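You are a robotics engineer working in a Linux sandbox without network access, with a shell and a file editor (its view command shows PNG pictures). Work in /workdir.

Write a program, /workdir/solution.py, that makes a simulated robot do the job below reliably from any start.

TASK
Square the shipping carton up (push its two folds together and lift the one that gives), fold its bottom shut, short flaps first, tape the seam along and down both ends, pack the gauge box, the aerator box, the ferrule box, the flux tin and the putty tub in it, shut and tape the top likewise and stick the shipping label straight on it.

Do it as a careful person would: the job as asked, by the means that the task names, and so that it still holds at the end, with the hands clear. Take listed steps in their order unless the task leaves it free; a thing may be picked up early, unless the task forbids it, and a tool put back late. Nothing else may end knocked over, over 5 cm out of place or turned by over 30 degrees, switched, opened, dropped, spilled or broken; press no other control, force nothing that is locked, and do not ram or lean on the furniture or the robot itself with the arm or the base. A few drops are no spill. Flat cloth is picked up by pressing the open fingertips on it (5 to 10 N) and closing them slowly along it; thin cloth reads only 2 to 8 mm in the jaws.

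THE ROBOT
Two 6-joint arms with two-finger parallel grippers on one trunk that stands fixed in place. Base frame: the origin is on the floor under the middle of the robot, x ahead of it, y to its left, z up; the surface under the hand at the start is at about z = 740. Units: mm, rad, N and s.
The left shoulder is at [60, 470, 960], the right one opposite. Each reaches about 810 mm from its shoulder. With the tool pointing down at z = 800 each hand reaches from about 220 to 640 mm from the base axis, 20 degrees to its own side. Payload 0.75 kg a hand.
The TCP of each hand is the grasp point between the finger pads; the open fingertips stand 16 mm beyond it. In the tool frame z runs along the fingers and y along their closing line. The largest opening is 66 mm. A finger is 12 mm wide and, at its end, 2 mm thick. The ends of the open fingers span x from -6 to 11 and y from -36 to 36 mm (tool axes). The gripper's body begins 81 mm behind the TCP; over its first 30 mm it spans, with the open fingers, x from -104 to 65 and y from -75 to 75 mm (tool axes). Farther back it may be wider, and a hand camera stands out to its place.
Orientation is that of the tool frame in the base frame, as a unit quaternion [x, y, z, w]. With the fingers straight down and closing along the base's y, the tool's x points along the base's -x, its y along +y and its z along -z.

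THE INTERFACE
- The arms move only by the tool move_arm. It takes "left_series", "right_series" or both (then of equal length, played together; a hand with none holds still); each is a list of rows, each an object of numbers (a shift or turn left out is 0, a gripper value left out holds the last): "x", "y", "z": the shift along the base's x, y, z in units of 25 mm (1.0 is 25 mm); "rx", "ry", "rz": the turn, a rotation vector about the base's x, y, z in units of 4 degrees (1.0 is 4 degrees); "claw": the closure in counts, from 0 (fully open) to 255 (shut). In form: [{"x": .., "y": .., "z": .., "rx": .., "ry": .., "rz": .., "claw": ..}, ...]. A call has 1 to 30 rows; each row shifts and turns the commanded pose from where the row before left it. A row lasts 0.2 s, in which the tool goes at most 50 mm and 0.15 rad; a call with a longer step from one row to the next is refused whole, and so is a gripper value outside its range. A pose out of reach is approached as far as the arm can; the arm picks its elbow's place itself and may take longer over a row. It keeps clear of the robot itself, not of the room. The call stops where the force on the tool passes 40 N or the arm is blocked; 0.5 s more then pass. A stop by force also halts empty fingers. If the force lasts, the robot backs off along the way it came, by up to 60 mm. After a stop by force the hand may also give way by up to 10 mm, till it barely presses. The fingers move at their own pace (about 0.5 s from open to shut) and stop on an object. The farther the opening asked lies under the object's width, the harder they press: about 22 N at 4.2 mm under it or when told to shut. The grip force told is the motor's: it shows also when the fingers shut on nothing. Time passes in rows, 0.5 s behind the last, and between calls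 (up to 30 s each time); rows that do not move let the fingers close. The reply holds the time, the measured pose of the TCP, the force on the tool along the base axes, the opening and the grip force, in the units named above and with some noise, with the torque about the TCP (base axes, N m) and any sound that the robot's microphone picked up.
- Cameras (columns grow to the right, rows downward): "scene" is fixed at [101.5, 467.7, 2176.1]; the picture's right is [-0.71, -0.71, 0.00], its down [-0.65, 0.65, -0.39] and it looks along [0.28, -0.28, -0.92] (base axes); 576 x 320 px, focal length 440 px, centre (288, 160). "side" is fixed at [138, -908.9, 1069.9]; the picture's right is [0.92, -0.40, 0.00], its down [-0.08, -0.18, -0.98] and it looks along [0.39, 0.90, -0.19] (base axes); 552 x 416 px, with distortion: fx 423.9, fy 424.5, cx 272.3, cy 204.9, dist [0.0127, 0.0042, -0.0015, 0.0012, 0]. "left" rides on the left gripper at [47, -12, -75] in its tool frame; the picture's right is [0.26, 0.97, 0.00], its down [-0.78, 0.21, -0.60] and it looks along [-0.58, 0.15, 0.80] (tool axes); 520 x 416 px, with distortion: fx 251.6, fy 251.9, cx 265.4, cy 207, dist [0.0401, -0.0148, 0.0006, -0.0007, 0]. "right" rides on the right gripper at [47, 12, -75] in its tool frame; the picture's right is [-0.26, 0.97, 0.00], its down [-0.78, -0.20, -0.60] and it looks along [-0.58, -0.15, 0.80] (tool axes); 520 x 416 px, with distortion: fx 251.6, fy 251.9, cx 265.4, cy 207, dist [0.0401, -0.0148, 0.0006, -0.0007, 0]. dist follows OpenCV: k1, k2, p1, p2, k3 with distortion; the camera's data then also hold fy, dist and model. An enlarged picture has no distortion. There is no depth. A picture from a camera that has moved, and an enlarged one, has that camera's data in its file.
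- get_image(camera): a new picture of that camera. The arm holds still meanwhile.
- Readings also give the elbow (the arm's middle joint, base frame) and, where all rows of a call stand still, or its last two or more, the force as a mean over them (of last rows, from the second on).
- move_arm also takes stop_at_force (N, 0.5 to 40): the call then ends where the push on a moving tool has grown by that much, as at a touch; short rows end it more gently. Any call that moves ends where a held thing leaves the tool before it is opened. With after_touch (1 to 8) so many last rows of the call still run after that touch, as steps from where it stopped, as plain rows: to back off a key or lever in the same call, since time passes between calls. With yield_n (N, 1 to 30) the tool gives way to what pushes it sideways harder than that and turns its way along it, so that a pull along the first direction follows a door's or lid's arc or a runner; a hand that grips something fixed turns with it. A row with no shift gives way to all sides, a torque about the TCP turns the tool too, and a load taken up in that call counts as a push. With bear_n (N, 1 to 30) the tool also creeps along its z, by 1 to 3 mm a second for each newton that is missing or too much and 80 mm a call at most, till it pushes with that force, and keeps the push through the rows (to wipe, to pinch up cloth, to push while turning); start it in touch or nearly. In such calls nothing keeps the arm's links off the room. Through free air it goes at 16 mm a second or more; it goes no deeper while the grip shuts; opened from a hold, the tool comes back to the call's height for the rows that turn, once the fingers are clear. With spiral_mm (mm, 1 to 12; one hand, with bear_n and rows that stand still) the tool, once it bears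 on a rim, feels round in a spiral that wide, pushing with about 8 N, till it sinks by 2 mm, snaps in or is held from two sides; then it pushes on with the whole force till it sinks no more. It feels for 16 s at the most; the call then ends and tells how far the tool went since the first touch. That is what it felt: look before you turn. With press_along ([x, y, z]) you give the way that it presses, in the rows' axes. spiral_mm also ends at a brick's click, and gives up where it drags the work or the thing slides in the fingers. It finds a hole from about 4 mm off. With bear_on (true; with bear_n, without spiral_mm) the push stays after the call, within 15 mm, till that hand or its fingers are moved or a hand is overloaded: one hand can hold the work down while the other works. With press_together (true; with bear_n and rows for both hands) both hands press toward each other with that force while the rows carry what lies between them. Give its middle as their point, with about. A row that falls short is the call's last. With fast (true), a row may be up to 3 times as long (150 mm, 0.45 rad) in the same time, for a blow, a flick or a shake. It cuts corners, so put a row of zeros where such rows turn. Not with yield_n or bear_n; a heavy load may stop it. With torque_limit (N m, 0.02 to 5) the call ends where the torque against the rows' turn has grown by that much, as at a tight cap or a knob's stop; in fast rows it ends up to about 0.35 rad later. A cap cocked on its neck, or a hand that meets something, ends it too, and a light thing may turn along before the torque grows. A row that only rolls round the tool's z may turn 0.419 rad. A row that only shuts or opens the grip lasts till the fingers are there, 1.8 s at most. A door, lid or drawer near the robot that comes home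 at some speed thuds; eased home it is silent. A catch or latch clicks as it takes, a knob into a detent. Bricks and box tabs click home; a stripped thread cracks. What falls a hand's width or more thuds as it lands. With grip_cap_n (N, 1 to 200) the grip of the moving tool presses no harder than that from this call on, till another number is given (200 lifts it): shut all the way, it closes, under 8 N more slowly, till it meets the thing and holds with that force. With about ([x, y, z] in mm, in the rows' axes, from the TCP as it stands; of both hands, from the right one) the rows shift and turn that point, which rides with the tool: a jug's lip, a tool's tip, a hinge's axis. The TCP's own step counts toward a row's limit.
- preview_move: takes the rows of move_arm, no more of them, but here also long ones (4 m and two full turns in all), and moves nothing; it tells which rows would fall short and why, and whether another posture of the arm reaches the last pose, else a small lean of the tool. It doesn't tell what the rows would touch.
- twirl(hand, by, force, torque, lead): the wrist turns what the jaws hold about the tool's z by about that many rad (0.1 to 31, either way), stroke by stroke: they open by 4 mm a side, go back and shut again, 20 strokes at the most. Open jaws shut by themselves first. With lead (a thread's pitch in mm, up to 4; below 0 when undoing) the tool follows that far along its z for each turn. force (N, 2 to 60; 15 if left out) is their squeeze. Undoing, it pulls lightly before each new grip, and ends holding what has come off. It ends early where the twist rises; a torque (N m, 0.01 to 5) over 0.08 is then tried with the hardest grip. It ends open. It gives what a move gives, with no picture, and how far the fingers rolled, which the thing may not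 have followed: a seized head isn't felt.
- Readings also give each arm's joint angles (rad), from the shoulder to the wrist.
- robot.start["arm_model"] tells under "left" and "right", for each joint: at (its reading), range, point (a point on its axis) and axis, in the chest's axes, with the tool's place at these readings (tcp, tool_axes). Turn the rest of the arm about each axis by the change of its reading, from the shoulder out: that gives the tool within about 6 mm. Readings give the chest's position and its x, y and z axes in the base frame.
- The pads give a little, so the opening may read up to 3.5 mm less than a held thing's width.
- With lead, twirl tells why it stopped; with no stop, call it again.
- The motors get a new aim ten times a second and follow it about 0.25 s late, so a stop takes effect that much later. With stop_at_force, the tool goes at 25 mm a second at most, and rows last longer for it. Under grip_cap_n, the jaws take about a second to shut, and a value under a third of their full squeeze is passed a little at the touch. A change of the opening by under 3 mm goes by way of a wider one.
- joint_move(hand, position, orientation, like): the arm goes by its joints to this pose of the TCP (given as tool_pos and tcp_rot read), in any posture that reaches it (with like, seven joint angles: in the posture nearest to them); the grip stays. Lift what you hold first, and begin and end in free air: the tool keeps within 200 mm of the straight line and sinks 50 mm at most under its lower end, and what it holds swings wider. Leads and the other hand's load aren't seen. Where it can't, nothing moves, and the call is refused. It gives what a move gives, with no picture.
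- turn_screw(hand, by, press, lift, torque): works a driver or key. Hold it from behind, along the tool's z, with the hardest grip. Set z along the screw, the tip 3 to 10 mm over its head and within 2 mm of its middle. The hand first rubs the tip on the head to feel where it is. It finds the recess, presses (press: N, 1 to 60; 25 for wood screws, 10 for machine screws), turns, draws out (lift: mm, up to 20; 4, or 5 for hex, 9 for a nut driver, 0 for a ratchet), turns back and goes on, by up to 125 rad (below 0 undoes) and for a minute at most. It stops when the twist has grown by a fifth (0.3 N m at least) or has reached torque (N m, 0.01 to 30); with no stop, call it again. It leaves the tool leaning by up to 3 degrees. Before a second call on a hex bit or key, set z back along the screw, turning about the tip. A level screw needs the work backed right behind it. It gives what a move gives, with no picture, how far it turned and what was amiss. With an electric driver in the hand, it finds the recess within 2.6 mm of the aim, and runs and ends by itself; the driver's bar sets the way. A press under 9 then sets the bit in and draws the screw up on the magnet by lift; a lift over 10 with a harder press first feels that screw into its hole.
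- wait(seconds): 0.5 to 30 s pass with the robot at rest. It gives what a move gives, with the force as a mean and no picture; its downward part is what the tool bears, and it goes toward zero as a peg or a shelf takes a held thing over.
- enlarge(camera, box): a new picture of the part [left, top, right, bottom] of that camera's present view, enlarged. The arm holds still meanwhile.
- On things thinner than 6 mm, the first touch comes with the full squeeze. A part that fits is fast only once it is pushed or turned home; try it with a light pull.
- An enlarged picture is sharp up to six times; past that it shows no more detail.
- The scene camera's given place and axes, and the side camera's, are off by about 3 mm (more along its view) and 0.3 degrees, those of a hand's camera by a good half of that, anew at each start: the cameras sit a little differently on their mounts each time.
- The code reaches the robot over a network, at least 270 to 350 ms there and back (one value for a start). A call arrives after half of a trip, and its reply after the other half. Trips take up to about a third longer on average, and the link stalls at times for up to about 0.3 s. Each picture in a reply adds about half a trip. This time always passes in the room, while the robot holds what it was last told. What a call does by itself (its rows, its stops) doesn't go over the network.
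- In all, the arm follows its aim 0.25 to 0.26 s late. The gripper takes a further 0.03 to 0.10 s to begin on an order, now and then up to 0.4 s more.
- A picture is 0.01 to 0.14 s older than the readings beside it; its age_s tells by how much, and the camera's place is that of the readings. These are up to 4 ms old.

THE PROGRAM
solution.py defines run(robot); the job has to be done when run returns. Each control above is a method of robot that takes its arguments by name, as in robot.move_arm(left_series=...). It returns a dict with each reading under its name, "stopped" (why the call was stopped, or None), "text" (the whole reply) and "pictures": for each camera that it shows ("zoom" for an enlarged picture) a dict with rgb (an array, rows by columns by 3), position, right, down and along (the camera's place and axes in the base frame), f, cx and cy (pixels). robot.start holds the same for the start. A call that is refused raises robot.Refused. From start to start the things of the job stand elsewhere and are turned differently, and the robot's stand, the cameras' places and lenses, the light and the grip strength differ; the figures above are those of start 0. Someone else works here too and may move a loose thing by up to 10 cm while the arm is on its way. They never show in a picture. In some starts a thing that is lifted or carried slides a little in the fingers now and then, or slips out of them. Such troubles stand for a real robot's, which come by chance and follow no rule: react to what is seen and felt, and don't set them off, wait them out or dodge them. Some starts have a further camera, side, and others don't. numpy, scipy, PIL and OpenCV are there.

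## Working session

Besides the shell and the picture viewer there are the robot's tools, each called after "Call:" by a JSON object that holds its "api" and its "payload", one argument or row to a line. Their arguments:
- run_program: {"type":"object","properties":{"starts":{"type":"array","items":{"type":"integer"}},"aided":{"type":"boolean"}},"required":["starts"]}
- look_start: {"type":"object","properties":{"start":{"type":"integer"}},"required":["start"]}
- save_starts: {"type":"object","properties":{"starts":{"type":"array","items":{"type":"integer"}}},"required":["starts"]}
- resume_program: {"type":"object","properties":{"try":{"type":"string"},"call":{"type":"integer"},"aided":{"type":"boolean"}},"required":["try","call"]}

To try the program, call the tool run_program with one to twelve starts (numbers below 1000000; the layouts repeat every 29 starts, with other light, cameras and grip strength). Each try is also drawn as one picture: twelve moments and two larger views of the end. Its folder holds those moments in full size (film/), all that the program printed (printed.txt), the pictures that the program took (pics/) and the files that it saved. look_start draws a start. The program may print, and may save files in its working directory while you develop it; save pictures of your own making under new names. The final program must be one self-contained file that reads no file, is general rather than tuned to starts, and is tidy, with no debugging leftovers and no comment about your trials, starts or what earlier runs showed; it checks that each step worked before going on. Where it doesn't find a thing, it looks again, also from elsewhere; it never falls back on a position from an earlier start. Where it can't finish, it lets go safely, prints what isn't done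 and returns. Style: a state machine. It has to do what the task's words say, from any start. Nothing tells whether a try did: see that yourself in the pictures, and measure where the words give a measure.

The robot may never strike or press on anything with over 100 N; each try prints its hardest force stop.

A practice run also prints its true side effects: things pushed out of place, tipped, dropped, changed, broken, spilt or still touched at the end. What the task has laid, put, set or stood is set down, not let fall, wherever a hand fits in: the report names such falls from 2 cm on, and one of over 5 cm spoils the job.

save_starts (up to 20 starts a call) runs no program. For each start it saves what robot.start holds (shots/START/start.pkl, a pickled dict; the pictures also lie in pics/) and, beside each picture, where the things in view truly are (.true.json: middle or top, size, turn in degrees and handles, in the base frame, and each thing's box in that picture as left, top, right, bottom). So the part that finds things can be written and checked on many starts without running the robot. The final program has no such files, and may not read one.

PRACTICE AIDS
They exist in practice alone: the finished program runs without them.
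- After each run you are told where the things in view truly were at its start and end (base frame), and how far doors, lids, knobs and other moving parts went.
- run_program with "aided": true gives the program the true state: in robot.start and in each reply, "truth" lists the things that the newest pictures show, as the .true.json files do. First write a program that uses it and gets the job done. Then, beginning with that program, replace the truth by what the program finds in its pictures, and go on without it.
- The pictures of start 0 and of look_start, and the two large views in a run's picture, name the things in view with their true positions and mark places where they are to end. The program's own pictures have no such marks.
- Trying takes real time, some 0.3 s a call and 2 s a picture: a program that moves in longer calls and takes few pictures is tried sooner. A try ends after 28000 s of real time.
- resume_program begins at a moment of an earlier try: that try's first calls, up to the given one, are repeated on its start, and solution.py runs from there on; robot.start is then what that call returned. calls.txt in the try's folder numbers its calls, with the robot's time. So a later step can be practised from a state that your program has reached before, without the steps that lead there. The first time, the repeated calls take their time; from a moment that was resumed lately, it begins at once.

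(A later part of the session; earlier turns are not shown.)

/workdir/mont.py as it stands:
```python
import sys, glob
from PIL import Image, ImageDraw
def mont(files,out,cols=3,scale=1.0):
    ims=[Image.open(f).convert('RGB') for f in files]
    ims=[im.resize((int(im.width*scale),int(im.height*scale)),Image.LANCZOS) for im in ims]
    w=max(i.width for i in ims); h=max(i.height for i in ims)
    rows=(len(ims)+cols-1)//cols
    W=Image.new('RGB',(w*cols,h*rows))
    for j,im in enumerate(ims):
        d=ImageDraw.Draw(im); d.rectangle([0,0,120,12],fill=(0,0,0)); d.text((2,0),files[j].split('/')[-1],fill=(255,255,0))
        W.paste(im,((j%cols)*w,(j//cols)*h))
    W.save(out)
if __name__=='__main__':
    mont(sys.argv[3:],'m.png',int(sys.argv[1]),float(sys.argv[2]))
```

```bash
cd /workdir && cat fin/h_square.py fin/i_fold.py
```

```text
# ---------------------------------------------------------------- squaring the carton up

STANDING_PLACE = Frame(vec(380, -30, TABLE), -90)
FOLDING_PLACE = Frame(vec(405, -95, TABLE), -28)


def pinch(h, centre, axes, skew, bend, along, slant, roll, back=0, gap=None):
    """The fingers on a short bottom flap, which they bend outward; axes: along the carton, to its top, across it."""
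    a, t, w = axes.T
    b, out = a * cos(skew) + w * sin(skew), (w * cos(skew) - a * sin(skew)) * SIGN[h]
    hinge = centre - SIGN[h] * LONG / 2 * a + BOARD / 2 * out + along * b - SHORT_WALL / 2 * t
    R = aim((t * cos(bend[1]) - out * sin(bend[1])) * cos(slant) - b * sin(slant), x=-b * roll)
    return Pose(hinge + 62 * (out * sin(bend[0]) - t * cos(bend[0])) - back * R[:, 2], R, ZERO, gap)


class Squaring:
    """Opens the flat carton between the hands, bends its corners till it stays square and stands it bottom up."""

    OVERBEND = 135

    def __init__(self, rig, eye):
        self.rig, self.eye, self.carton = rig, eye, eye.things['carton']
        self.force = 11

    def stop(self, at, dip, j=0, out=0, up=0, push=ZERO):
        """The shut left hand against the fold that stays down."""
        return touch(at.at(-LONG / 2 - 2 - out, j, 2 + up), aim(at.u * cos(dip) - Z * sin(dip), x=at.v), (2.5, 0, 16), push, 0)

    def fork(self, at, dip, j=0, out=0, up=0, push=ZERO, opened=2):
        """The edges of the open right fingers against the fold that gives."""
        toward = lambda a: at.u * cos(a) + Z * sin(a)
        fold = at.at(LONG / 2 + out, j, 4 + up) + SHORT * toward(opened)
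        return touch(fold - 7 * toward(dip + 19), aim(-toward(dip), x=at.u), (-4, 0, 16), push, OPEN)

    def lifting(self, at, opened, force=1.0, **more):
        """The fork on the fold's arc: slanted under it at first, then steep, so that it pushes toward the other fold."""
        diagonal = unit(at.u * (LONG + SHORT * cos(opened)) + Z * SHORT * sin(opened))
        return self.fork(at, np.interp(opened, (25, 50), (58, 72)), opened=opened,
                         push=-force * np.interp(opened, (14, 50), (self.force, 6)) * diagonal, **more)

    def cradle(self, at, opened, roll, force=1.0, back=0):
        """The right fingertips on both sides of the raised fold. Near square they press down, so that the table holds the carton."""
        dip = np.interp(opened, (90, 140), (45, 62))
        gap = min(28 / (sin(dip) + cos(dip) / math.tan(math.radians(max(opened, dip)))), 60)
        way, across = at.u * cos(dip) + Z * sin(dip), Z * cos(dip) - at.u * sin(dip)
        upper = at.at(LONG / 2 + SHORT * cos(opened) - 25, 0, 2 * BOARD + SHORT * sin(opened))
        along, down = (np.interp(opened, (25, 60, 84, 100, 135), k) for k in ((11, 8, 6, 3, 0), (2, 4, 16, 11, 9)))
        return touch(upper - gap / 2 * across + back * way, aim(-way, x=roll * at.v), (2.5, 0, 16),
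                     -force * (along * at.u + down * Z), OPEN if back else gap)

    def clamps(self, h, at, goal):
        """Ways for a hand to get at its fold and to go with it."""
        hand = self.stop if h == LEFT else self.fork
        for dip, j in itertools.product((75, 62, 50, 86), (0, -45, 45, -90)):
            yield [hand(at, dip, j, 6, 90), hand(at, dip, j, 9, 12), hand(at, dip, j, 9),
                   *(hand(k, dip, j, push=4 * SIGN[h] * k.u - 1.5 * Z) for k in (at, Frame(at.toward(goal, 0.3).origin, at.yaw), goal)),
                   hand(goal, dip, j, 10, 3), hand(goal, dip, j, 10, 90)]

    def lane(self):
        """The room that the left hand needs beside the flat carton."""
        return self.carton.frame().box((-LONG / 2 - 20, 0, 20), (70, 70, 60))

    def arc(self, first, last):
        return np.linspace(first, last, 2 + int(abs(last - first) / 11))

    def stops(self, at):
        return [self.stop(at, 50, out=40, up=200), self.stop(at, 50, out=10, up=90), self.stop(at, 50, out=10, up=15)]

    def lifts(self, at):
        return [self.lifting(at, 2, 0, out=14, up=up) for up in (90, 20, 0)] + [self.lifting(at, a) for a in self.arc(14, 76)]

    def cradles(self, at, opened, roll):
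        ready = self.cradle(at, opened, roll, 0, 45)
        return [shifted(ready, 50 * Z), ready] + [self.cradle(at, a, roll) for a in self.arc(opened, self.OVERBEND)]

    def site(self):
        """The nearest to the best place for opening the carton that has room for it."""
        rig, now = self.rig, self.carton.frame()
        boxes = rig.obstacles(('carton', 'table', 'trunk'))
        rim = np.array([[i, j, 8] for i in range(-125, 301, 25) for j in (-137, -68, 0, 68, 137)])
        cost = lambda at: abs(at.origin[0] - 480) + 0.3 * abs(at.origin[1] + 40) + 3 * abs(at.yaw + 90) - 25 * (at is now)
        sites = [now] + [Frame(vec(x, y, TABLE), yaw) for x in range(495, 400, -15) for y in range(-70, 81, 30) for yaw in (-90, -97, -83)]
        for at in sorted(sites, key=cost):
            if min(distance(at.origin + rim @ rot(Z, at.yaw).T, box).min() for box in boxes) > (2 if at is now else 10):
                mark = lambda h, plan: rig.rate(h, plan, ('carton', 'table'))[0]
                if (mark(LEFT, [*self.stops(at), self.stop(at, 50, out=10)]) > 0 and mark(RIGHT, self.lifts(at)) > 0
                        and max(mark(RIGHT, self.cradles(at, 22, roll)) for roll in (1, -1)) > 0):
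                    return at
        raise Trouble('there is no room to open the carton')

    def slide(self, goal):
        """Takes the flat carton to a place between the two hands."""
        rig, at = self.rig, self.carton.frame()
        plans = {}
        for h in SIDES:
            ways = list(self.clamps(h, at, goal))
            plans[h] = ways[rig.enter(h, *ways, but=('carton', 'table'), bias=0.004)]
        part = lambda i, k: {h: plan[i:k] for h, plan in plans.items()}
        self.confirm(at)
        rig.move(part(1, 2), step=20)
        rig.settle(*SIDES)
        rig.move(part(2, 4), step=6, still=1)
        rig.move(part(4, 6), step=12, turn=3, still=1)
        self.carton.x[:3] = *goal.origin[:2], goal.yaw
        self.eye.enter_up('carton')
        rig.move(part(6, 8), step=15)

    def confirm(self, at):
        """Makes sure, with the hands over it, that the carton has not been moved."""
        if not self.eye.glance('carton', SCENE, 120) or self.carton.frame().apart(at) > 12:
            raise Trouble('the carton is no longer where it was')

    def brace(self, at, ready):
        """Brings the right hand to a pose, and stands the left on the table against its fold."""
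        rig = self.rig
        rig.enter(LEFT, self.stops(at)[1:])
        self.confirm(at)
        rig.move({LEFT: self.stops(at)[-1], RIGHT: ready}, step=20)
        rig.settle(*SIDES)
        rig.go(LEFT, self.stop(at, 50, out=10, push=-2 * Z), self.stop(at, 50, out=-1, push=2 * at.u - 2 * Z), step=6)
        rig.go(LEFT, self.stop(at, 50, out=-1, push=8 * at.u - 18 * Z), step=10, still=1)

    def expect(self, at, opened):
        self.carton.become(lying_carton, (*at.origin[:2], at.yaw, opened), (20, 20, 5, 12), others=(85, 55, 25, 2))
        self.eye.enter_up('carton')

    def open(self):
        """Pushes the folds together and lifts the one that gives."""
        rig, at = self.rig, self.carton.frame()
        high, over, down, *arc = plan = self.lifts(at)
        rig.enter(RIGHT, plan)
        self.brace(at, over)
        rig.go(RIGHT, down, self.lifting(at, 2, 0.2), step=5, still=1)
        rig.go(RIGHT, self.lifting(at, 10, 0.3), self.lifting(at, 12), step=4, still=2)
        self.force = min(self.force + 3, 17)
        rig.go(RIGHT, *arc, step=10, must=False)
        rig.wait(10)
        self.expect(at, 30)
        rig.move({RIGHT: [self.lifting(at, a, 0) for a in self.arc(65, 22)], LEFT: self.stop(at, 50, push=-4 * Z)}, step=12)
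        rig.move({RIGHT: [self.lifting(at, 22, 0, out=30, up=up) for up in (10, 90)], LEFT: self.stops(at)[:0:-1]}, step=25)

    def bend(self):
        """Pushes the opened carton far past square, since its creases give a third of that back."""
        rig, at, opened = self.rig, self.carton.frame(), self.carton.x[3]
        roll = (1, -1)[rig.enter(RIGHT, *(self.cradles(at, opened, roll) for roll in (1, -1)), but=('carton',))]
        cradle = lambda a, *more: self.cradle(at, a, roll, *more)
        if opened < 76:
            self.brace(at, cradle(opened, 0, 45))
            rig.go(RIGHT, cradle(opened, 0, 12), cradle(opened, 0.3), *map(cradle, self.arc(opened + 5, 83)), step=8, still=1)
            rig.go(LEFT, self.stop(at, 50, out=8, push=-2 * Z), *self.stops(at)[::-1], step=15)
        else:
            self.confirm(at)
            rig.go(RIGHT, cradle(opened, 0, 45), step=20)
            rig.settle(RIGHT)
            rig.go(RIGHT, cradle(opened, 0, 12), cradle(opened, 0.3), cradle(opened), step=8)
        rig.go(RIGHT, *map(cradle, self.arc(92, self.OVERBEND)), step=10, still=1)
        rig.wait(12)
        self.expect(at, 87)
        rig.go(RIGHT, *(cradle(a, 0) for a in self.arc(self.OVERBEND - 8, 85)), cradle(80, 0, 45),
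               shifted(cradle(80, 0, 45), 40 * Z), step=15)

    def turned(self, h, start, k, hold, lift=15, **more):
        """A hand's pose when the carton is at k on its way from lying to standing."""
        at, opened = start
        skew = opened + (90 - opened) * k
        axes = rot(Z, wrap(STANDING_PLACE.yaw - at.yaw) * k) @ rot(at.u, -90 * k) @ rot(Z, at.yaw)
        height = lift + (FLAP + LONG_WALL / 2) * sin(90 * k) + (BOARD + SHORT / 2 * sin(skew)) * cos(90 * k)
        centre = at.at(SHORT / 2 * cos(opened), 0) * (1 - k) + STANDING_PLACE.origin * k + height * Z
        return pinch(h, centre, axes, skew, more.pop('bend', [15 + 5 * k * SIGN[h]] * 2), 25, *hold, **more)

    def stand(self):
        """Takes the lying carton by its short bottom flaps, tips it up and sets it down."""
        rig = self.rig
        start, holds = (self.carton.frame(), self.carton.x[3]), {}

        def plan(h, hold):
            first = lambda back: self.turned(h, start, 0, hold, lift=0, bend=(0, 12), back=back, gap=56)
            return ([first(70), first(45), first(0), self.turned(h, start, 0, hold, lift=0, bend=(6, 12), gap=0)]
                    + [self.turned(h, start, k, hold) for k in (0, 0.15, 0.3, 0.5, 0.7, 0.85, 1)])

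        for h in SIDES:
            options = list(itertools.product((5, 15, 10, 0, 20, 30, 40), (1, -1)))
            holds[h] = options[rig.enter(h, *(plan(h, hold) for hold in options), but=('carton',))]
        part = lambda i, k: {h: plan(h, holds[h])[i:k] for h in SIDES}
        self.confirm(start[0])
        rig.move(part(1, 2), step=20)
        rig.settle(*SIDES)
        rig.move(part(2, 3), step=10, still=1)
        rig.move(part(3, 4), step=3, still=3)
        if not all(rig.holds(h, BOARD) for h in SIDES):
            raise Trouble('the fingers missed a flap')
        for h in SIDES:
            rig.arm[h].weight = 0.7
        rig.move(part(4, None), step=15, turn=5)
        self.carton.become(standing_carton(RIM_ON_FLAPS), (*STANDING_PLACE.origin[:2], STANDING_PLACE.yaw, 88, -5, -5, 0, 0),
                           (20, 20, 6, 8, 6, 6, 3, 3))
        self.release({h: self.turned(h, start, 1, holds[h], lift=-2) for h in SIDES})

    def release(self, poses):
        rig = self.rig
        for h in SIDES:
            rig.arm[h].weight = 0.0
        rig.move(poses, step=5, still=1)
        rig.grip(dict.fromkeys(SIDES, 45))
        self.eye.enter_up('carton')
        rig.move({h: shifted(rig.arm[h].goal, -55 * rig.arm[h].goal.R[:, 2])._replace(gap=None) for h in SIDES},
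                 step=15, must=False)

    def place(self):
        """Takes the standing carton by its short flaps to the place for folding, and squares it on the way."""
        rig, (at, skew), holds = self.rig, (self.carton.frame(), self.carton.x[3]), {}

        def pose(h, k, hold, lift=0, bend=1.0, skewed=None, **more):
            frame, lean_out = at.toward(FOLDING_PLACE, k), hold[0] * (0.7 + 0.3 * k)
            return pinch(h, frame.at(0, 0, FLAP + LONG_WALL / 2 + lift), np.column_stack([frame.u, -Z, frame.v]),
                         skew + (90 - skew) * k if skewed is None else skewed, (lean_out * bend, lean_out), 0, *hold[1:], **more)

        def plan(h, hold):
            return [pose(h, 0, hold, bend=0.3, back=back, gap=OPEN) for back in (75, 45, 0)] + [pose(h, k, hold, 12) for k in (0, 0.5, 1)]

        for h in SIDES:
            options = list(itertools.product((15, 5, 22), (-10, -20, 0), (1, -1)))
            holds[h] = options[rig.enter(h, *(plan(h, hold) for hold in options), but=('carton',), bias=0.002)]
        part = lambda i, k: {h: plan(h, holds[h])[i:k] for h in SIDES}
        rig.move(part(1, 2), step=20)
        rig.settle(*SIDES)
        rig.move(part(2, 3), step=10)
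        rig.grip(dict.fromkeys(SIDES, 0))
        if not all(rig.holds(h, BOARD) for h in SIDES):
            raise Trouble('the fingers missed a flap')
        rig.move(part(3, 6), step=12, turn=4)
        rig.settle(*SIDES, rounds=1)
        self.carton.x[:4] = *FOLDING_PLACE.origin[:2], FOLDING_PLACE.yaw, 88
        self.release({h: pose(h, 1, holds[h], -2) for h in SIDES})


# ---------------------------------------------------------------- folding the flaps

class Folding:
    """Card springs back by about a third, so the short flaps are bent far past shut before the long ones go over them."""

    # Bend of a short flap, how far from its hinge it is pushed, and how hard.
    ARC = ((0, 64, 1), (25, 62, 4), (50, 56, 5), (72, 46, 7), (92, 36, 9))

    def __init__(self, rig, eye):
        self.rig, self.eye, self.carton = rig, eye, eye.things['carton']

    def pin(self, top, d, z, push=ZERO):
        """The left fingertips on the near short flap, d inward of its hinge."""
        return touch(top.at(d - END, 42, z), lean(top.u, 45), (9, 0, 16), push, 10)

    def straddle(self, top, end, d, z, gap=OPEN, push=ZERO):
        """The right fingers astride an end wall, the inner one d inward of the hinge."""
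        return touch(top.at(end * (END - d + gap / 2), 28, z), lean(top.v, 65), (2, 0, 16), push, gap)

    def long(self, top, h, bend, r=60, force=0, out=0):
        """A hand against the outside of the long flap on its side."""
        inward = -SIGN[h] * top.v
        off = Z * sin(bend) - inward * cos(bend)
        point = top.origin - SIDE * inward + r * (Z * cos(bend) + inward * sin(bend)) + (2 + out) * off
        if h == LEFT:
            return touch(point - 45 * top.u + 8 * cos(bend) * off, lean(top.u, 45), (9 * sin(bend), 0, 16), -force * off, 0)
        return touch(point - 55 * top.u, lean(top.v, 45), (6 * sin(bend), 0, 16), -force * off, 40)

    def shorts(self, top):
        """Folds both short flaps, squeezes the far one and leaves the left hand holding the near one down."""
        rig = self.rig
        arc = [(r * sin(a) - 3 * cos(a), r * cos(a) - 2, f * cos(a), f * sin(a)) for a, r, f in self.ARC]
        longs = lambda h: [self.long(top, h, -15, out=20), self.long(top, h, 90)]
        rig.enter(RIGHT, [self.straddle(top, 1, -28, 100), self.straddle(top, 1, -28, 62), self.straddle(top, 1, 37, -33)])
        rig.enter(LEFT, [self.pin(top, -50, 140), self.pin(top, -18, 62), self.pin(top, 25, -10), *longs(LEFT)])
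        rig.move({LEFT: [self.pin(top, -40, 100), self.pin(top, -20, 62)], RIGHT: self.straddle(top, 1, -28, 62)})
        rig.settle(*SIDES)
        rig.follow({LEFT: [self.pin(top, d, z, f * top.u - g * Z) for d, z, f, g in arc],
                    RIGHT: [self.straddle(top, 1, d - max(0, z - 36) / 3, z, push=-f * top.u - g * Z) for d, z, f, g in arc]}, step=12)
        rig.go(LEFT, self.pin(top, 28, -12, -16 * Z), step=6)
        self.squeeze(top, 1)

    def squeeze(self, top, end):
        """Presses a short flap down to the inside of its wall, and holds it till the crease sets."""
        rig, out = self.rig, end * top.u
        rig.follow({RIGHT: [self.straddle(top, end, 37, -18, push=3 * out - 7 * Z),
                            self.straddle(top, end, 37, -33, push=4 * out - 5 * Z)]}, step=8)
        rig.follow({RIGHT: [self.straddle(top, end, 30, -33, 44, -4 * Z), self.straddle(top, end, 19, -33, 20, -3 * Z)]},
                   step=3, still=1)
        rig.wait(12)
        rig.go(RIGHT, *(self.straddle(top, end, 37, z) for z in (-33, 20, 125)), step=15)

    def unpin(self, top):
        self.rig.go(LEFT, self.pin(top, 20, 8), self.pin(top, -30, 45), self.pin(top, -30, 110), step=20)

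    def longs(self, top, *hands, force=9):
        """Folds the long flaps on these hands' sides and keeps pressing them."""
        rig = self.rig
        ready = {h: self.long(top, h, min(self.carton.x[7 if h == LEFT else 6], 0), out=20) for h in hands}
        rig.move({h: [shifted(pose, 65 * Z), pose] for h, pose in ready.items()}, step=25)
        rig.settle(*hands)
        steps = ((0, 60, 2), (15, 60, 5), (30, 60, 6), (45, 60, 6), (60, 60, 6), (75, 58, 7), (90, 55, force))
        rig.move({h: [self.long(top, h, *step) for step in steps] for h in hands}, step=8, still=1)

    def finish(self, top):
        rig = self.rig
        if max(rig.arm[h].miss()[2] for h in SIDES) > 12 or min(rig.arm[h].miss()[2] for h in SIDES) < -12:
            raise Trouble('the long flaps do not lie flat')
        rig.wait(12)
        rig.move({h: [self.long(top, h, 70, force=3), self.long(top, h, 45), self.long(top, h, 35),
                      shifted(self.long(top, h, 35), 60 * Z)] for h in SIDES}, step=12)
        self.carton.x[4:] = 80, 85, 54, 54
        self.eye.enter_up('carton')

    def bottom(self, top):
        """The empty carton is light, so both short flaps are set for good and the long ones pushed against each other."""
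        rig = self.rig
        self.shorts(top)
        self.unpin(top)
        rig.go(LEFT, self.pin(top, -90, 130)._replace(p=self.pin(top, -90, 130).p + 90 * top.v))
        rig.go(RIGHT, self.straddle(top, -1, 37, 125), self.straddle(top, -1, 37, 40))
        rig.settle(RIGHT)
        self.squeeze(top, -1)
        rig.go(RIGHT, shifted(self.long(top, RIGHT, 0, out=20), 65 * Z))
        self.longs(top, *SIDES)
        self.finish(top)

    def top(self, top):
        """The items are under the near short flap, so it is held down till one long flap lies over it."""
        self.shorts(top)
        self.longs(top, RIGHT, force=16)
        self.unpin(top)
        self.longs(top, LEFT)
        self.finish(top)

    def splay(self, top, angle):
        """Bends the long flaps outward; they come back by nearly half."""
        rig = self.rig

        def pose(h, bend, clear=0, up=0, force=0):
            out = SIGN[h] * top.v
            on = out * cos(bend) - Z * sin(bend)
            point = top.origin + (SIDE + 55 * sin(bend)) * out + (55 * cos(bend) + 2 + up) * Z - (clear + 18 * cos(bend)) * on
            return touch(point, aim(-Z * sin(70) - out * cos(70), x=-out), TIP, force * on, 0)

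        for h in SIDES:
            rig.enter(h, [pose(h, 0, -40, 80), pose(h, 0, 20, 70), pose(h, 0, 20), pose(h, angle)])
        rig.move({h: pose(h, 0, 20, 55) for h in SIDES})
        rig.settle(*SIDES)
        rig.move({h: [pose(h, 0, 20)] + [pose(h, a, force=min(5, a / 6)) for a in np.linspace(0, angle, 6)] for h in SIDES}, step=10)
        rig.wait(3)
        rig.move({h: [pose(h, 0.7 * angle), pose(h, 0.35 * angle), pose(h, 0.3 * angle, up=100)] for h in SIDES}, step=20)
        self.carton.x[6:], self.carton.spread = 5 - 0.58 * angle, (20, 20, 6, 4, 4, 4, 10, 10)
        self.eye.enter_up('carton')
```

```bash
cd /workdir && cat fin/j_turn.py fin/k_tape.py fin/l_label.py fin/g_items.py
```

```text
# ---------------------------------------------------------------- turning the carton over and carrying it

class Carrying:
    """Holds the carton between the open fingertips of both hands, pressed on its long walls."""

    WALL = SIDE + BOARD / 2

    def __init__(self, rig, eye):
        self.rig, self.eye, self.carton = rig, eye, eye.things['carton']

    def turn_over(self):
        rig, at = self.rig, self.carton.frame(RIM_ON_FLAPS - LONG_WALL / 2 - 15)
        goal = Frame(level(PACKING_PLACE.origin, RIM_ON_BOTTOM - LONG_WALL / 2 + 15), PACKING_PLACE.yaw)

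        def pose(h, k, way, roll, force=9, out=0, up=0):
            frame = at.toward(goal, k)
            turn, dip, off = rot(frame.v, way * 180 * k), 35 * cos(180 * k), SIGN[h] * frame.v
            R = aim(-off * cos(dip) - turn @ Z * sin(dip), y=roll * turn @ frame.u)
            corner = 2.5 + 8.5 * np.clip(-4 * R[:, 0] @ off, -1, 1)
            point = frame.at(0, SIGN[h] * (self.WALL + out), up + 80 * max(0, sin(180 * k)) ** 0.5)
            return touch(point, R, (corner, 0, 16), -force * off, OPEN)

        def plan(h, *how):
            return ([pose(h, 0, *how, 0, 60, 120), pose(h, 0, *how, 0, 40, 20), pose(h, 0, *how, 0, 12), pose(h, 0, *how, 0),
                     pose(h, 0, *how), pose(h, 0, *how, up=30)] + [pose(h, k / 12, *how) for k in range(1, 12)]
                    + [pose(h, 1, *how, up=25), pose(h, 1, *how), pose(h, 1, *how, 0, 10), pose(h, 1, *how, 0, 40, 40),
                       pose(h, 1, *how, 0, 60, 170)])

        marks = {(h, way, roll): rig.rate(h, plan(h, way, roll), ('carton',))[0] for h in SIDES for way in (1, -1) for roll in (1, -1)}
        way = max((1, -1), key=lambda k: min(max(marks[h, k, 1], marks[h, k, -1]) for h in SIDES))
        plans = {h: plan(h, way, max((1, -1), key=lambda roll: marks[h, way, roll])) for h in SIDES}
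        part = lambda i, k: {h: plans[h][i:k] for h in SIDES}
        for h in SIDES:
            rig.enter(h, plans[h])
        rig.move(part(1, 3))
        rig.settle(*SIDES)
        rig.move(part(3, 5), step=5, still=1)
        rig.move(part(5, -4), step=15, turn=5)
        rig.move(part(-4, -3), step=5, still=1)
        self.carton.become(standing_carton(RIM_ON_BOTTOM), (*goal.origin[:2], goal.yaw, 90, 0, 0, 0, 0), (20, 20, 6, 2, 4, 4, 4, 4))
        self.eye.enter_up('carton')
        rig.move(part(-3, None), step=15)

    def carry(self, goal, height):
        """Takes the standing carton to a place; long flaps that hang outward are pushed up first."""
        rig, at = self.rig, self.carton.frame(height)
        splayed = self.carton.x[6:].min() < -35

        def pose(h, k, force=0, out=0, up=0):
            frame = at.toward(Frame(level(goal.origin, height), goal.yaw), k)
            off = SIGN[h] * frame.v
            return touch(frame.at(0, SIGN[h] * (self.WALL + out), up), lean(-off, 32), (-6, 0, 16), -force * off, OPEN)

        def both(*steps):
            return {h: [pose(h, *step) for step in steps] for h in SIDES}

        for h, plan in both((0, 0, 100, 150), (0, 0, 90, 62), (0,), (1,), (1, 0, 80, 150)).items():
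            rig.enter(h, plan)
        if splayed:
            rig.move(both((0, 0, 90, 62)))
            rig.move(both((0, 0, 45, 70), (0, 3, 20, 90), (0, 6, -4, 100)), step=10, still=5)
            self.carton.x[6:] = -15
        rig.move(both((0, 0, 50, 80), (0, 0, 30, 10), (0, 0, 12)), step=15)
        rig.settle(*SIDES, rounds=1)
        rig.move(both((0,), (0, 11)), step=5, still=1)
        rig.move(both((0, 11, 0, 10), (1, 11, 0, 10), (1, 11, 0, -3)), step=12, turn=4, still=1)
        self.carton.x[:3] = *goal.origin[:2], goal.yaw
        self.eye.enter_up('carton')
        rig.move(both((1, 0, 10), (1, 0, 60, 40), (1, 0, 80, 150)), step=15)

# ---------------------------------------------------------------- taping

class Taping:
    """The right hand runs the gun up one end, along the seam and down the other; the left holds the carton."""

    DIP, GRIP = 48, 40   # the fingers' slant to the handle, and their place on it

    def __init__(self, rig, eye):
        self.rig, self.eye, self.arm = rig, eye, rig.arm[RIGHT]
        self.home = None      # where the gun lay
        self.in_hand = None   # its axes in the tool's

    def grasps(self, gun, along):
        """Ways down to the handle and up again."""
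        grasp = Pose(gun.at(along, 0, -2), aim(gun.u * cos(self.DIP) - Z * sin(self.DIP), x=gun.u), ZERO, OPEN)
        return [[shifted(grasp, 180 * Z + aside * gun.v), shifted(grasp, 75 * Z + 0.4 * aside * gun.v),
                 shifted(grasp, 45 * Z), grasp] for aside in (0, -40, 40, -80, 80)]

    def take(self):
        rig, thing = self.rig, self.eye.things['gun']
        for _ in range(4):
            gun = self.eye.find('gun')
            plans = self.grasps(Frame(level(gun.origin, GUN_LEVEL), gun.yaw), self.GRIP)
            i = rig.enter(RIGHT, *plans)
            rig.go(RIGHT, plans[i][1], step=20, still=2)
            if self.eye.glance('gun', RIGHT, 25) and thing.frame().apart(gun) < 25:
                break
        else:
            raise Trouble('the tape gun does not keep its place')
        seen = thing.frame(GUN_LEVEL)
        self.home = self.home or seen
        high, low, over, grasp = self.grasps(seen, self.GRIP)[i]
        rig.go(RIGHT, over, step=15)
        rig.settle(RIGHT)
        rig.go(RIGHT, grasp, step=10)
        rig.settle(RIGHT)
        if not rig.clasp(RIGHT, 22):
            rig.grip({RIGHT: OPEN})
            rig.go(RIGHT, over, high)
            raise Trouble('the fingers missed the handle of the tape gun')
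        rig.room.pop('gun', None)
        self.arm.weight = 2.5
        rig.go(RIGHT, *[pose._replace(gap=None) for pose in (over, low, high)], step=15, still=3)
        self.measure()

    def measure(self):
        """Finds how the gun sits in the fingers."""
        if not self.rig.holds(RIGHT, 22):
            raise Trouble('the tape gun has left the fingers')
        axes = aim(X * cos(self.DIP) - Z * sin(self.DIP), x=X).T
        self.arm.point, self.in_hand = self.eye.held_gun(axes, vec(self.GRIP, 0, -2))
        self.arm.held = (np.column_stack([self.arm.point + GUN_BALLS[:, :3] @ self.in_hand.T, GUN_BALLS[:, 3]]),)

    def put_back(self):
        rig = self.rig
        self.measure()
        along = float((-self.arm.point @ self.in_hand + ROLLER)[0])
        plans = [[pose._replace(gap=None) for pose in plan] for plan in self.grasps(self.home, along)]
        self.arm.point = TIP
        high, low, over, grasp = plans[rig.enter(RIGHT, *plans)]
        rig.go(RIGHT, low, over, step=15)
        rig.settle(RIGHT)
        self.arm.weight = 0.0
        rig.go(RIGHT, shifted(grasp, 1 * Z), step=6, still=1)
        rig.grip({RIGHT: OPEN})
        self.arm.let_go()
        rig.go(RIGHT, over, low, high, step=20)
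        self.eye.things['gun'].x[:] = *self.home.origin[:2], self.home.yaw
        self.eye.enter_up('gun')

    def roller(self, top, s, z, slant, along=0.0, down=0.0):
        """The pose with the roller s along the stroke and z over the carton's top, pushing as given."""
        nose = rot(top.v, slant) @ -Z
        R = np.column_stack([nose, np.cross(-top.v, nose), -top.v]) @ self.in_hand.T
        return touch(top.at(-s, 0, z), R, self.arm.point, -along * top.u - down * Z)

    def roll(self, top, steps):
        """Goes through the steps and makes up after each for what the roller is off along the free axes."""
        for free, *step in steps:
            self.rig.go(RIGHT, self.roller(top, *step), step=5, turn=3)
            miss = rot(Z, -top.yaw) @ self.arm.miss()
            self.rig.nudge(RIGHT, 0.7 * rot(Z, top.yaw) @ (miss * [axis in free for axis in 'uvz']))

    def holds(self, top):
        """The left hand on both flaps at the seam's end, on its way from there, and on the far flap's edge."""
        seam = touch(top.at(-85, 0), lean(top.u, 45), (9, 0, 16), -14 * Z, OPEN)
        aside = touch(top.at(-15, 66), lean(heading(top.yaw - 55), 50) @ rot(Z, -90), TIP, -16 * Z, 0)
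        return seam, [shifted(seam, 30 * Z), shifted(aside, 45 * Z - 30 * top.u), shifted(aside, 20 * Z)], aside

    def hold(self, top):
        rig = self.rig
        seam, between, aside = self.holds(top)
        rig.enter(LEFT, [shifted(seam, 100 * Z), seam, *between, aside])
        rig.go(LEFT, shifted(seam, 70 * Z))
        rig.settle(LEFT)
        rig.go(LEFT, shifted(seam, 27 * Z)._replace(push=-4 * Z), seam, step=8, still=1)

    def stroke(self, top):
        rig = self.rig
        rig.enter(RIGHT, [self.roller(top, *k) for k in ((-165, 50, -25), (-165, -30, -15), (-150, -44, -3),
                                                         (-116, 12, -17), (146, 10, -50), (132, -42, -58))])
        self.measure()
        rig.go(RIGHT, self.roller(top, -165, -30, -15), self.roller(top, -150, -44, -3), step=15)
        rig.settle(RIGHT, rounds=3)
        rig.heard.clear()
        self.roll(top, [('vz', -130, -40, -3, 4), ('vz', -130, -28, -5, 4),
                        ('vz', -130, -10, -9, 4), ('v', -127, 6, -15, 3, 2), ('v', -116, 12, -17, 2, 6),
                        ('uv', -80, 12, -18, 2, 7), ('uv', -50, 12, -20, 2, 7), ('uv', -25, 12, -22, 2, 7)])
        _, between, aside = self.holds(top)
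        rig.go(LEFT, *between, step=15)
        rig.settle(LEFT)
        rig.go(LEFT, aside, step=8, still=1)
        self.roll(top, [('uv', 20, 12, -28, 2, 7), ('uv', 65, 12, -34, 2, 7), ('uv', 105, 12, -40, 2, 7),
                        ('uv', 130, 12, -45, 2, 7), ('v', 146, 3, -52, 1, 4), ('v', 132, -3, -58, -3, 3),
                        ('v', 132, -18, -58, -4, 3), ('v', 132, -32, -58, -4, 3)])
        whole = 'rip' in ' '.join(rig.heard) and 'snap' not in ' '.join(rig.heard)
        self.roll(top, [('uvz', 175, -45, -50), ('uvz', 190, 0, -45)])
        rig.go(RIGHT, self.roller(top, 150, 70, -30), step=15)
        rig.go(RIGHT, shifted(self.roller(top, 60, 90, -30), -120 * top.v))
        rig.go(LEFT, shifted(aside, 40 * Z), shifted(aside, 120 * Z + 80 * top.v), step=20)
        return whole


# ---------------------------------------------------------------- the label

class Labelling:
    """The right hand takes the label by its free end, lays it on the near flap and rubs it down."""

    ACROSS = -40   # from the seam to the label's middle

    def __init__(self, rig, eye):
        self.rig, self.eye, self.arm = rig, eye, rig.arm[RIGHT]
        self.roll = None

    def hand(self, frame, dip, roll):
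        return lean(frame.u, dip) @ rot(Z, roll)

    def picks(self, label, roll):
        pinch = touch(label.at(-37, 0, 2), self.hand(label, 33, roll), gap=40)
        return [shifted(pinch, 70 * Z - 70 * label.u), shifted(pinch, 4 * Z - 35 * label.u), pinch,
                shifted(pinch, 15 * Z - 10 * label.u), shifted(pinch, 100 * Z - 100 * label.u)]

    def lays(self, top, roll):
        R = self.hand(top, 30, roll)
        arc = [touch(top.at(55 - 89 * cos(a), self.ACROSS, 89 * sin(a)), R) for a in (55, 45, 35, 25, 15, 6)]
        return [shifted(arc[0], 50 * Z), shifted(arc[0], 20 * Z), *arc]

    def take(self, top):
        rig, thing = self.rig, self.eye.things['label']
        for _ in range(4):
            self.eye.find('label')
            label = thing.frame(TABLE + FEEDER[2])
            self.roll = max((90, -90), key=lambda k: min(rig.rate(RIGHT, self.picks(label, k))[0],
                                                         rig.rate(RIGHT, self.lays(top, k))[0]))
            rig.enter(RIGHT, self.picks(label, self.roll))
            rig.settle(RIGHT, rounds=1, within=0)
            if self.eye.glance('label', RIGHT, 25) and thing.frame(label.origin[2]).apart(label) < 25:
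                break
        else:
            raise Trouble('the label does not keep its place')
        _, before, pinch, up, away = self.picks(thing.frame(label.origin[2]), self.roll)
        rig.go(RIGHT, before, step=15)
        rig.settle(RIGHT)
        rig.go(RIGHT, pinch, step=8)
        rig.settle(RIGHT)
        rig.grip({RIGHT: 0})
        rig.go(RIGHT, up._replace(gap=None), step=4)
        rig.go(RIGHT, away._replace(gap=None), step=10)
        self.arm.held = (np.array([[0, 0, 50, 40]]),)

    def lay(self, top):
        rig = self.rig
        high, over, *arc = self.lays(top, self.roll)
        rig.enter(RIGHT, [high, over, *arc])
        rig.go(RIGHT, over, step=15)
        rig.settle(RIGHT, rounds=3)
        rig.follow({RIGHT: arc}, step=5)
        rig.go(RIGHT, shifted(arc[-1], 5 * Z)._replace(gap=12), still=2)
        rig.go(RIGHT, shifted(arc[-1], 5 * Z - 40 * top.u), shifted(arc[-1], 60 * Z - 50 * top.u), step=4)
        self.arm.let_go()


# ---------------------------------------------------------------- the five items

PACKING_PLACE = Frame(vec(390, 50, TABLE), 0)
FLOOR = TABLE + 2 * BOARD
# Where each item goes in the carton (along, across, height of its foot); the hand's body has to fit between the flaps.
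SLOTS = {'gauge box': (-40, 33, 0), 'aerator box': (30, 38, 0), 'ferrule box': (30, -33, 0),
         'flux tin': (-40, 30, 36), 'putty tub': (-40, -42, 0)}
Grasp = namedtuple('Grasp', 'R cost')   # the hand's orientation in the item's axes


class Packing:
    """Sets the items aside, where the left hand reaches them from straight above, and later into the carton."""

    PADS = vec(2, 0, 8)
    REACH = 578   # of the left hand pointing down, from its shoulder

    def __init__(self, rig, eye):
        self.rig, self.eye = rig, eye
        self.foot = dict.fromkeys(ITEMS, TABLE)   # the height that each item stands at
        self.extent = None                        # the least x and the most y at which the table is known to bear an item
        self.holding, self.packed = {}, []

    def place(self, name):
        return self.eye.things[name].frame(self.foot[name])

    def take_down(self, name, at):
        item, thing = ITEMS[name], self.eye.things[name]
        self.foot[name] = at.origin[2]
        thing.become(solid(item.size, at.origin[2], CIRCLE if item.round else CUBE), (*at.origin[:2], at.yaw), thing.spread)
        self.eye.enter_up(name)

    def hand(self, name, at, R, back=0, up=0, gap=None):
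        R = rot(Z, at.yaw) @ R
        return touch(at.at(0, 0, ITEMS[name].size[2] - 8 + up) - back * R[:, 2], R, self.PADS, gap=gap)

    def grasps(self, name, slanting):
        """The hand straight above an item; or also tilted, rolled and askew, to reach farther."""
        item = ITEMS[name]
        tilts = (0, 15, -15, 30, -30, 42, -42, 52, -52) if slanting else (0,)
        rolls = (0, 14, -14, 26, -26) if slanting and not item.round else (0,)
        skews = (0, 15, -15) if slanting and not item.round and item.size[1] < 50 else (0,)
        return sorted((Grasp(rot(Z, yaw + skew) @ rot(X, roll) @ rot(Y, tilt) @ aim(-Z, x=X),
                             abs(tilt) / 600 + abs(skew) / 200 + abs(roll) / 150)
                       for yaw in range(0, 360, 30 if item.round else 180) for tilt in tilts for roll in rolls for skew in skews),
                      key=lambda grasp: grasp.cost)

    def approach(self, name, at, R):
        gap = min(OPEN, ITEMS[name].size[1] + 22)
        return [self.hand(name, at, R, 40, 60, gap), self.hand(name, at, R, 15, 25, gap), self.hand(name, at, R, gap=gap)]

    def choose(self, h, name, slanting):
        """The mark of the best grasp, above zero if it can be done, and that grasp."""
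        best = -9, -9, None
        for R, cost in self.grasps(name, slanting):
            if best[0] > 0.12 - cost / 3:
                break
            mark = self.rig.rate(h, self.approach(name, self.place(name), R), (name, 'table'), 4)[0]
            best = max(best, (min(mark, 0.12) - cost / 3 - (mark < 0), mark, R), key=lambda entry: entry[0])
        return best[1:]

    def pick(self, h, name, slanting):
        """Lifts an item; tells whether the hand could get at it."""
        rig, eye = self.rig, self.eye
        for attempt in range(4):
            eye.find(name)
            expected, (mark, R) = self.place(name), self.choose(h, name, slanting)
            if mark < -0.05:
                return False
            rig.enter(h, self.approach(name, expected, R))
            rig.settle(h, rounds=1, within=0)
            if (eye.glance(name, h, 25) or attempt == 2) and self.place(name).apart(expected, 40) < 15:
                break
        else:
            raise Trouble(f'the {name} does not keep its place')
        _, over, down = self.approach(name, self.place(name), R)
        rig.go(h, over, step=20)
        rig.settle(h)
        rig.go(h, down, step=8, still=1)
        rig.settle(h, rounds=1)
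        if not rig.clasp(h, ITEMS[name].size[1]):
            rig.grip({h: OPEN})
            rig.go(h, shifted(down, 90 * Z)._replace(gap=None))
            raise Trouble(f'the fingers missed the {name}')
        at, size = self.place(name), ITEMS[name].size
        if not ITEMS[name].round:
            R = aim(R[:, 2] * (1, 0, 1), y=Y * R[1, 1])   # the jaws line a box up
        self.holding[h] = name, R
        rig.room.pop(name, None)
        reach = size[0] / 2 - size[2] / 2
        centres = [(self.PADS + vec(k * reach, 0, 8 - size[2] / 2) @ R) for k in (-1, 0, 1)]
        rig.arm[h].held, rig.arm[h].weight = (np.column_stack([centres, [max(size[1:]) / 2] * 3]),), 1.0
        rig.go(h, shifted(down, 70 * Z)._replace(gap=None), step=15)
        self.check(h)
        return True

    def check(self, h):
        name = self.holding[h][0]
        if not self.rig.holds(h, ITEMS[name].size[1]):
            del self.holding[h]
            self.rig.arm[h].let_go()
            raise Trouble(f'the {name} has slipped out of the fingers')

    def put(self, h, at, *way):
        """Sets the held item down at a place, by way of some poses, and goes back that way."""
        rig, (name, R) = self.rig, self.holding[h]
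        rig.go(h, *way, self.hand(name, at, R, up=22), step=15)
        rig.settle(h)
        self.check(h)
        rig.go(h, self.hand(name, at, R, up=0.5), step=6, still=2)
        rig.grip({h: min(OPEN, ITEMS[name].size[1] + 9)})
        del self.holding[h]
        rig.arm[h].let_go()
        rig.go(h, self.hand(name, at, R, 10, 25), *way[::-1], step=20)
        self.take_down(name, at)

    def handy(self, p, spare=0):
        """Whether a place is off the carton's ground and under the left hand."""
        return p[1] >= 285 + spare - max(0, p[0] - 540) and norm((p - shoulder(LEFT))[:2]) <= self.REACH - spare

    def spots(self, name):
        """Free and handy places for an item, the best first."""
        near, left = self.extent
        size, boxes = ITEMS[name].size, self.rig.obstacles((name, 'table', 'trunk'))
        outline = CIRCLE[::2] if ITEMS[name].round else np.array([[i, j, 0] for i in (-1, -0.5, 0, 0.5, 1) for j in (-1, 0, 1)])
        found = []
        for x, y, yaw in itertools.product(np.arange(near, 640, 8), np.arange(max(left, 292), 220, -12), (90, 0)):
            at = Frame(vec(x, y, TABLE), yaw)
            if self.handy(at.origin, 6):
                points = at.at(0, 0, 3) + (outline * size * (0.5, 0.5, 0)) @ rot(Z, yaw).T
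                room = min(distance(points, box).min() for box in boxes)
                found.append((min(room, 22) - 0.03 * x + 0.03 * min(y, 360) - 3 * (yaw == 0), room, at))
        return [at for _, room, at in sorted(found, key=lambda entry: -entry[0]) if room > 4]

    def set_aside(self, h, spots):
        """Puts what a hand holds down at the first of the spots that it gets to."""
        rig, (name, R) = self.rig, self.holding[h]
        held, rig.arm[h].held = rig.arm[h].held, ()
        turned = (Frame(at.origin, at.yaw + turn) for at in spots for turn in range(0, 360, 45 if ITEMS[name].round else 180))
        plans = ((at, [self.hand(name, at, R, up=up, gap=ITEMS[name].size[1] + 9) for up in (70, 0)]) for at in turned)
        at = next((at for at, plan in plans if rig.rate(h, plan, ('table',), 4)[0] > 0.02), None)
        rig.arm[h].held = held
        if at is None:
            raise Trouble(f'there is no room to set the {name} down')
        high = self.hand(name, at, R, up=75)
        rig.enter(h, [high, self.hand(name, at, R)])
        self.put(h, at, high)

    def fetch(self, name):
        """Brings an item to a handy place; the right hand passes on, over the flat carton, what is out of the left's reach."""
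        if not self.pick(LEFT, name, True):
            carton = self.eye.things['carton']
            if carton.shape is not lying_carton or not self.pick(RIGHT, name, True):
                raise Trouble(f'no hand can get at the {name}')
            on = [Frame(carton.frame().at(i, j, 13), yaw) for i in range(-70, 200, 30) for j in (-60, -20, 20) for yaw in (50, 0, 90)]
            self.set_aside(RIGHT, sorted(on, key=lambda at: norm(at.origin - vec(390, 20, TABLE))))
            self.eye.rest(RIGHT)
            if not self.pick(LEFT, name, True):
                raise Trouble(f'the left hand cannot get at the {name}')
        self.set_aside(LEFT, self.spots(name))

    def clear(self, lane):
        """Moves aside the items that are in the carton's way or in a hand's lane, and the far ones that there is room for."""
        places = np.array([self.eye.find(name).origin for name in ITEMS])
        self.extent = self.extent or (min(places[:, 0].min(), STANDING_PLACE.origin[0] - 40), places[:, 1].max() + 30)
        self.rig.room['lane'] = [lane]
        far = lambda name: self.place(name).origin[0] > 640
        for _ in range(2 * len(ITEMS)):
            astray = [name for name in ITEMS if not self.handy(self.place(name).origin) or self.foot[name] > TABLE
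                      or distance(self.eye.things[name].points(), lane).min() < 0]
            astray = [name for name in astray if not far(name) or self.spots(name)]
            if not astray:
                break
            self.fetch(min(astray, key=lambda name: (far(name), norm(self.place(name).origin - shoulder(LEFT)))))
        del self.rig.room['lane']
        if astray:
            raise Trouble('the items do not stay where they are put')

    def pack(self, name):
        rig, (i, j, z) = self.rig, SLOTS[name]
        if LEFT not in self.holding and not self.pick(LEFT, name, False):
            self.fetch(name)
            return
        carton = self.eye.find('carton')
        R, way = self.holding[LEFT][1], None
        yaw = carton.yaw + math.copysign(90, j) - bearing(R[:, 0])
        at = Frame(carton.at(i, j, FLOOR - TABLE + z), yaw)
        way = [self.hand(name, Frame(carton.at(i * k, j * (k + 0.2 * (k < 0.5)), up), yaw), R)
               for k, up in ((0.4, 235 - ITEMS[name].size[2] / 2), (0.8, FLOOR - TABLE + z + 48))]
        rig.enter(LEFT, way + [self.hand(name, at, R)])
        rig.settle(LEFT, rounds=1)
        self.put(LEFT, at, *way)
        self.packed.append(name)
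        rig.room.pop(name)
```

```bash
cd /workdir && cat lg.sh last.sh ed.py mk2.sh && ./lg.sh 058_start6 175 215 | cut -c1-260
```

```text
#!/bin/bash
# lg.sh run from to : log lines of those calls
awk -v a=$2 -v b=$3 '/^== /{n=$2} n>=a && n<=b' /workdir/runs/$1/log.txt | grep -v '^## fit' | sed -E 's/\. / /g; s/\.\]/]/g; s/\[ +/[/g; s/ +/ /g; s/move_arm //; s/ trim\[-?0 -?0 -?0\]//; s/ push\[-?0 -?0 -?0\]//' | { [ -z "$Q" ] && sed -E 's/ q\[.*//' || cat; } | awk '/^== /{printf "\n%s",substr($0,4);next}{printf " |%s",substr($0,1,230)}'; echo
#!/bin/bash
# usage: last.sh cols scale [pattern]
cd /workdir; rm -f m.png; d=$(ls -d runs/* | tail -1); echo $d; date
[ -z "$NOP" ] && cut -c1-230 $d/printed.txt
f=$(ls $d/pics/*.png | grep -v '/000_' | grep -E "${3:-.}" | tail -${4:-30}); echo $f | sed "s#$d/pics/##g"; python3 mont.py $1 $2 $f
def sub(f,a,b):
    f='/workdir/fin/'+f; s=open(f).read(); assert s.count(a)==1,(f,a,s.count(a)); open(f,'w').write(s.replace(a,b))
def cut(f,a,b,new):
    f='/workdir/fin/'+f; s=open(f).read(); i=s.index(a); j=s.index(b,i) if b else len(s); open(f,'w').write(s[:i]+new+s[j:])
#!/bin/bash
cd /workdir; cat fin/[a-y]_*.py fin/dev.py "$@" > solution.py; python3 -m py_compile solution.py

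175 wait t409.2 |## MARK fold@175
176 1 l t410.3 | l p[236 402 992] miss[-1 0 -6] r1 F[2 -3 1] w44.5
177 enlarge scene |## spot carton True [410.6 -93.7 -27.5 89.4 -5.8 -3.4 -0 0.6] true [362.0, -171.0, 876.0] -28.0
178 27 r t417.4 | r p[587 -150 1037] miss[2 0 -13] r1 F[-8 -4 -2] w45.6
179 3 r t419.1 | r p[588 -149 1038] miss[1 -1 -13] r1 F[-7 -4 -2] w66.2
180 28 l t425.6 | l p[305 21 1080] miss[-1 1 -6] r1 F[-1 8 -2] w44.5
181 3 l t427.2 | l p[306 20 1081] miss[-2 2 -7] r2 F[-1 6 -2] w9.4
182 4 lr t428.9 | l p[311 5 1001] miss[-1 1 -7] r1 F[0 -1 3] w9.4 | r p[586 -148 997] miss[0 -4 -8] r2 F[18 9 4] w66.2
183 2 lr t430.1 | l p[311 6 994] miss[-1 -0 0] r1 trim[-1 1 -7] F[-0 -0 3] w9.4 | r p[585 -151 988] miss[1 -1 1] r2 trim[0 -4 -8] F[18 8 3] w66.2
184 2 r t431.4 | r p[587 -152 1001] miss[-1 1 -12] r2 trim[1 -5 -7] F[-15 -7 -4] w66.2
185 2 lr t432.9 | l p[326 -3 994] miss[-1 1 0] r1 trim[-1 1 -7] F[-4 8 -1] push[1 -0 0] w9.4 | r p[573 -146 990] miss[-1 2 -1] r2 trim[1 -5 -7] F[4 -0 -1] push[-1 0 0] w66.0
186 3 lr t434.4 | l p[347 -16 989] miss[1 2 -2] r2 trim[-1 1 -7] F[-6 9 2] push[3 -2 -2] w9.5 | r p[547 -131 984] miss[-1 1 -3] r2 trim[1 -4 -8] F[16 5 5] push[-3 2 -2] w65.7
187 3 lr t436.2 | l p[366 -24 968] miss[-2 2 -2] r2 trim[-1 2 -8] F[-6 7 4] push[3 -1 -4] w9.6 | r p[522 -118 959] miss[3 -2 2] r2 trim[0 -3 -10] F[13 6 4] push[-3 1 -4] w65.7
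188 3 lr t437.7 | l p[368 -20 941] miss[-2 -3 3] r1 trim[-2 4 -9] F[0 -4 9] push[2 -1 -7] w9.6 | r p[515 -114 934] miss[9 -5 5] r3 trim[2 -5 -9] F[2 2 6] push[-2 1 -7] w65.9
189 2 lr t439.0 | l p[360 -15 921] miss[-0 -5 8] r0 trim[-3 2 -7] F[4 -2 10] push[-0 0 -9] w9.3 | r p[524 -120 916] miss[6 -2 7] r3 trim[8 -8 -6] F[-8 -1 5] push[0 -0 -9] w65.9
190 4 l t440.7 | l p[359 -13 915] miss[-6 -3 5] r1 trim[-1 1 -7] F[6 -7 16] push[-0 0 -16] w9.3
191 3 r t442.3 | r p[528 -128 900] miss[1 6 9] r2 trim[1 -5 -7] F[3 5 5] push[3 -1 -7] w65.9
192 3 r t443.8 | r p[533 -126 899] miss[-4 5 -5] r1 trim[2 -1 -2] F[1 3 6] push[4 -2 -5] w65.9
193 5 r t445.7 | r p[521 -119 890] miss[5 -1 4] r2 trim[1 -5 -7] F[7 6 2] push[0 -0 -4] w44.4
194 2 r t447.2 | r p[521 -120 893] miss[3 1 1] r3 trim[4 -5 -5] F[-3 -1 -1] push[0 -0 -3] w23.5 | !! stopped in row 2 (right hand): the held thing left the tool; the commanded pose is now the measured one
195 1 l t449.1 | l p[353 -9 912] miss[-0 -7 8] r3 F[2 5 2] push[0 0 -16] w9.3
196 4 r t450.3 | r p[518 -117 893] miss[6 -2 1] r3 F[-5 -1 0] push[0 0 -3] w23.0 | !! stopped in row 2 (right hand): the held thing left the tool; the commanded pose is now the measured one
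197 1 l t451.4 | l p[354 -9 913] miss[-2 -7 7] r2 F[0 -0 0] push[0 0 -16] w9.3 | !! stopped in row 1 (right hand): the held thing left the tool; the commanded pose is now the measured one |## TROUBLE fold a move was cut short: stopped in row 1 (right hand): th
```

```bash
cd /workdir && grep -h '!!' runs/*/log.txt | grep -v heard | sed -E 's/[0-9]+(\.[0-9]+)?/N/g' | sort | uniq -c | sort -rn | head -20; grep -h 'heard' runs/*/log.txt | sed -E 's/[0-9]+(\.[0-9]+)?/N/g' | cut -c1-80| sort | uniq -c | sort -rn | head -12
```

```text
      6    !! left hand out of reach, approached as far as the arm can: row N (row N: joint N at its end (N is at the shoulder); short by N mm and N rad)
      3    !! stopped in row N (right hand): the held thing left the tool; the commanded pose is now the measured one
      3    !! right hand out of reach, approached as far as the arm can: row N (row N: joint N at its end (N is at the shoulder); short by N mm and N rad)
      2    !! stopped in row N (right hand): the force on the tool passed its limit at N N (the readings are from after the stop); the commanded pose is now the measured one
      2    !! stopped in row N (right hand): the arm was blocked; the commanded pose is now the measured one
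      2    !! stopped in row N (right hand): the arm was blocked (hand on something outside); the commanded pose is now the measured one
      2    !! left hand out of reach, approached as far as the arm can: row N (row N: the arm can't take that pose from this posture; short by N mm and N rad)
      1    !! stopped in row N (left hand): the force on the tool passed its limit at N N (the readings are from after the stop); the commanded pose is now the measured one
      1    !! right hand out of reach, approached as far as the arm can: row N (row N: the arm can't take that pose from this posture; short by N mm and N rad)
     38    !! heard: rip
      9    !! heard: snap, rip
      7    !! heard: rip, rip
      4    !! heard: snap
```

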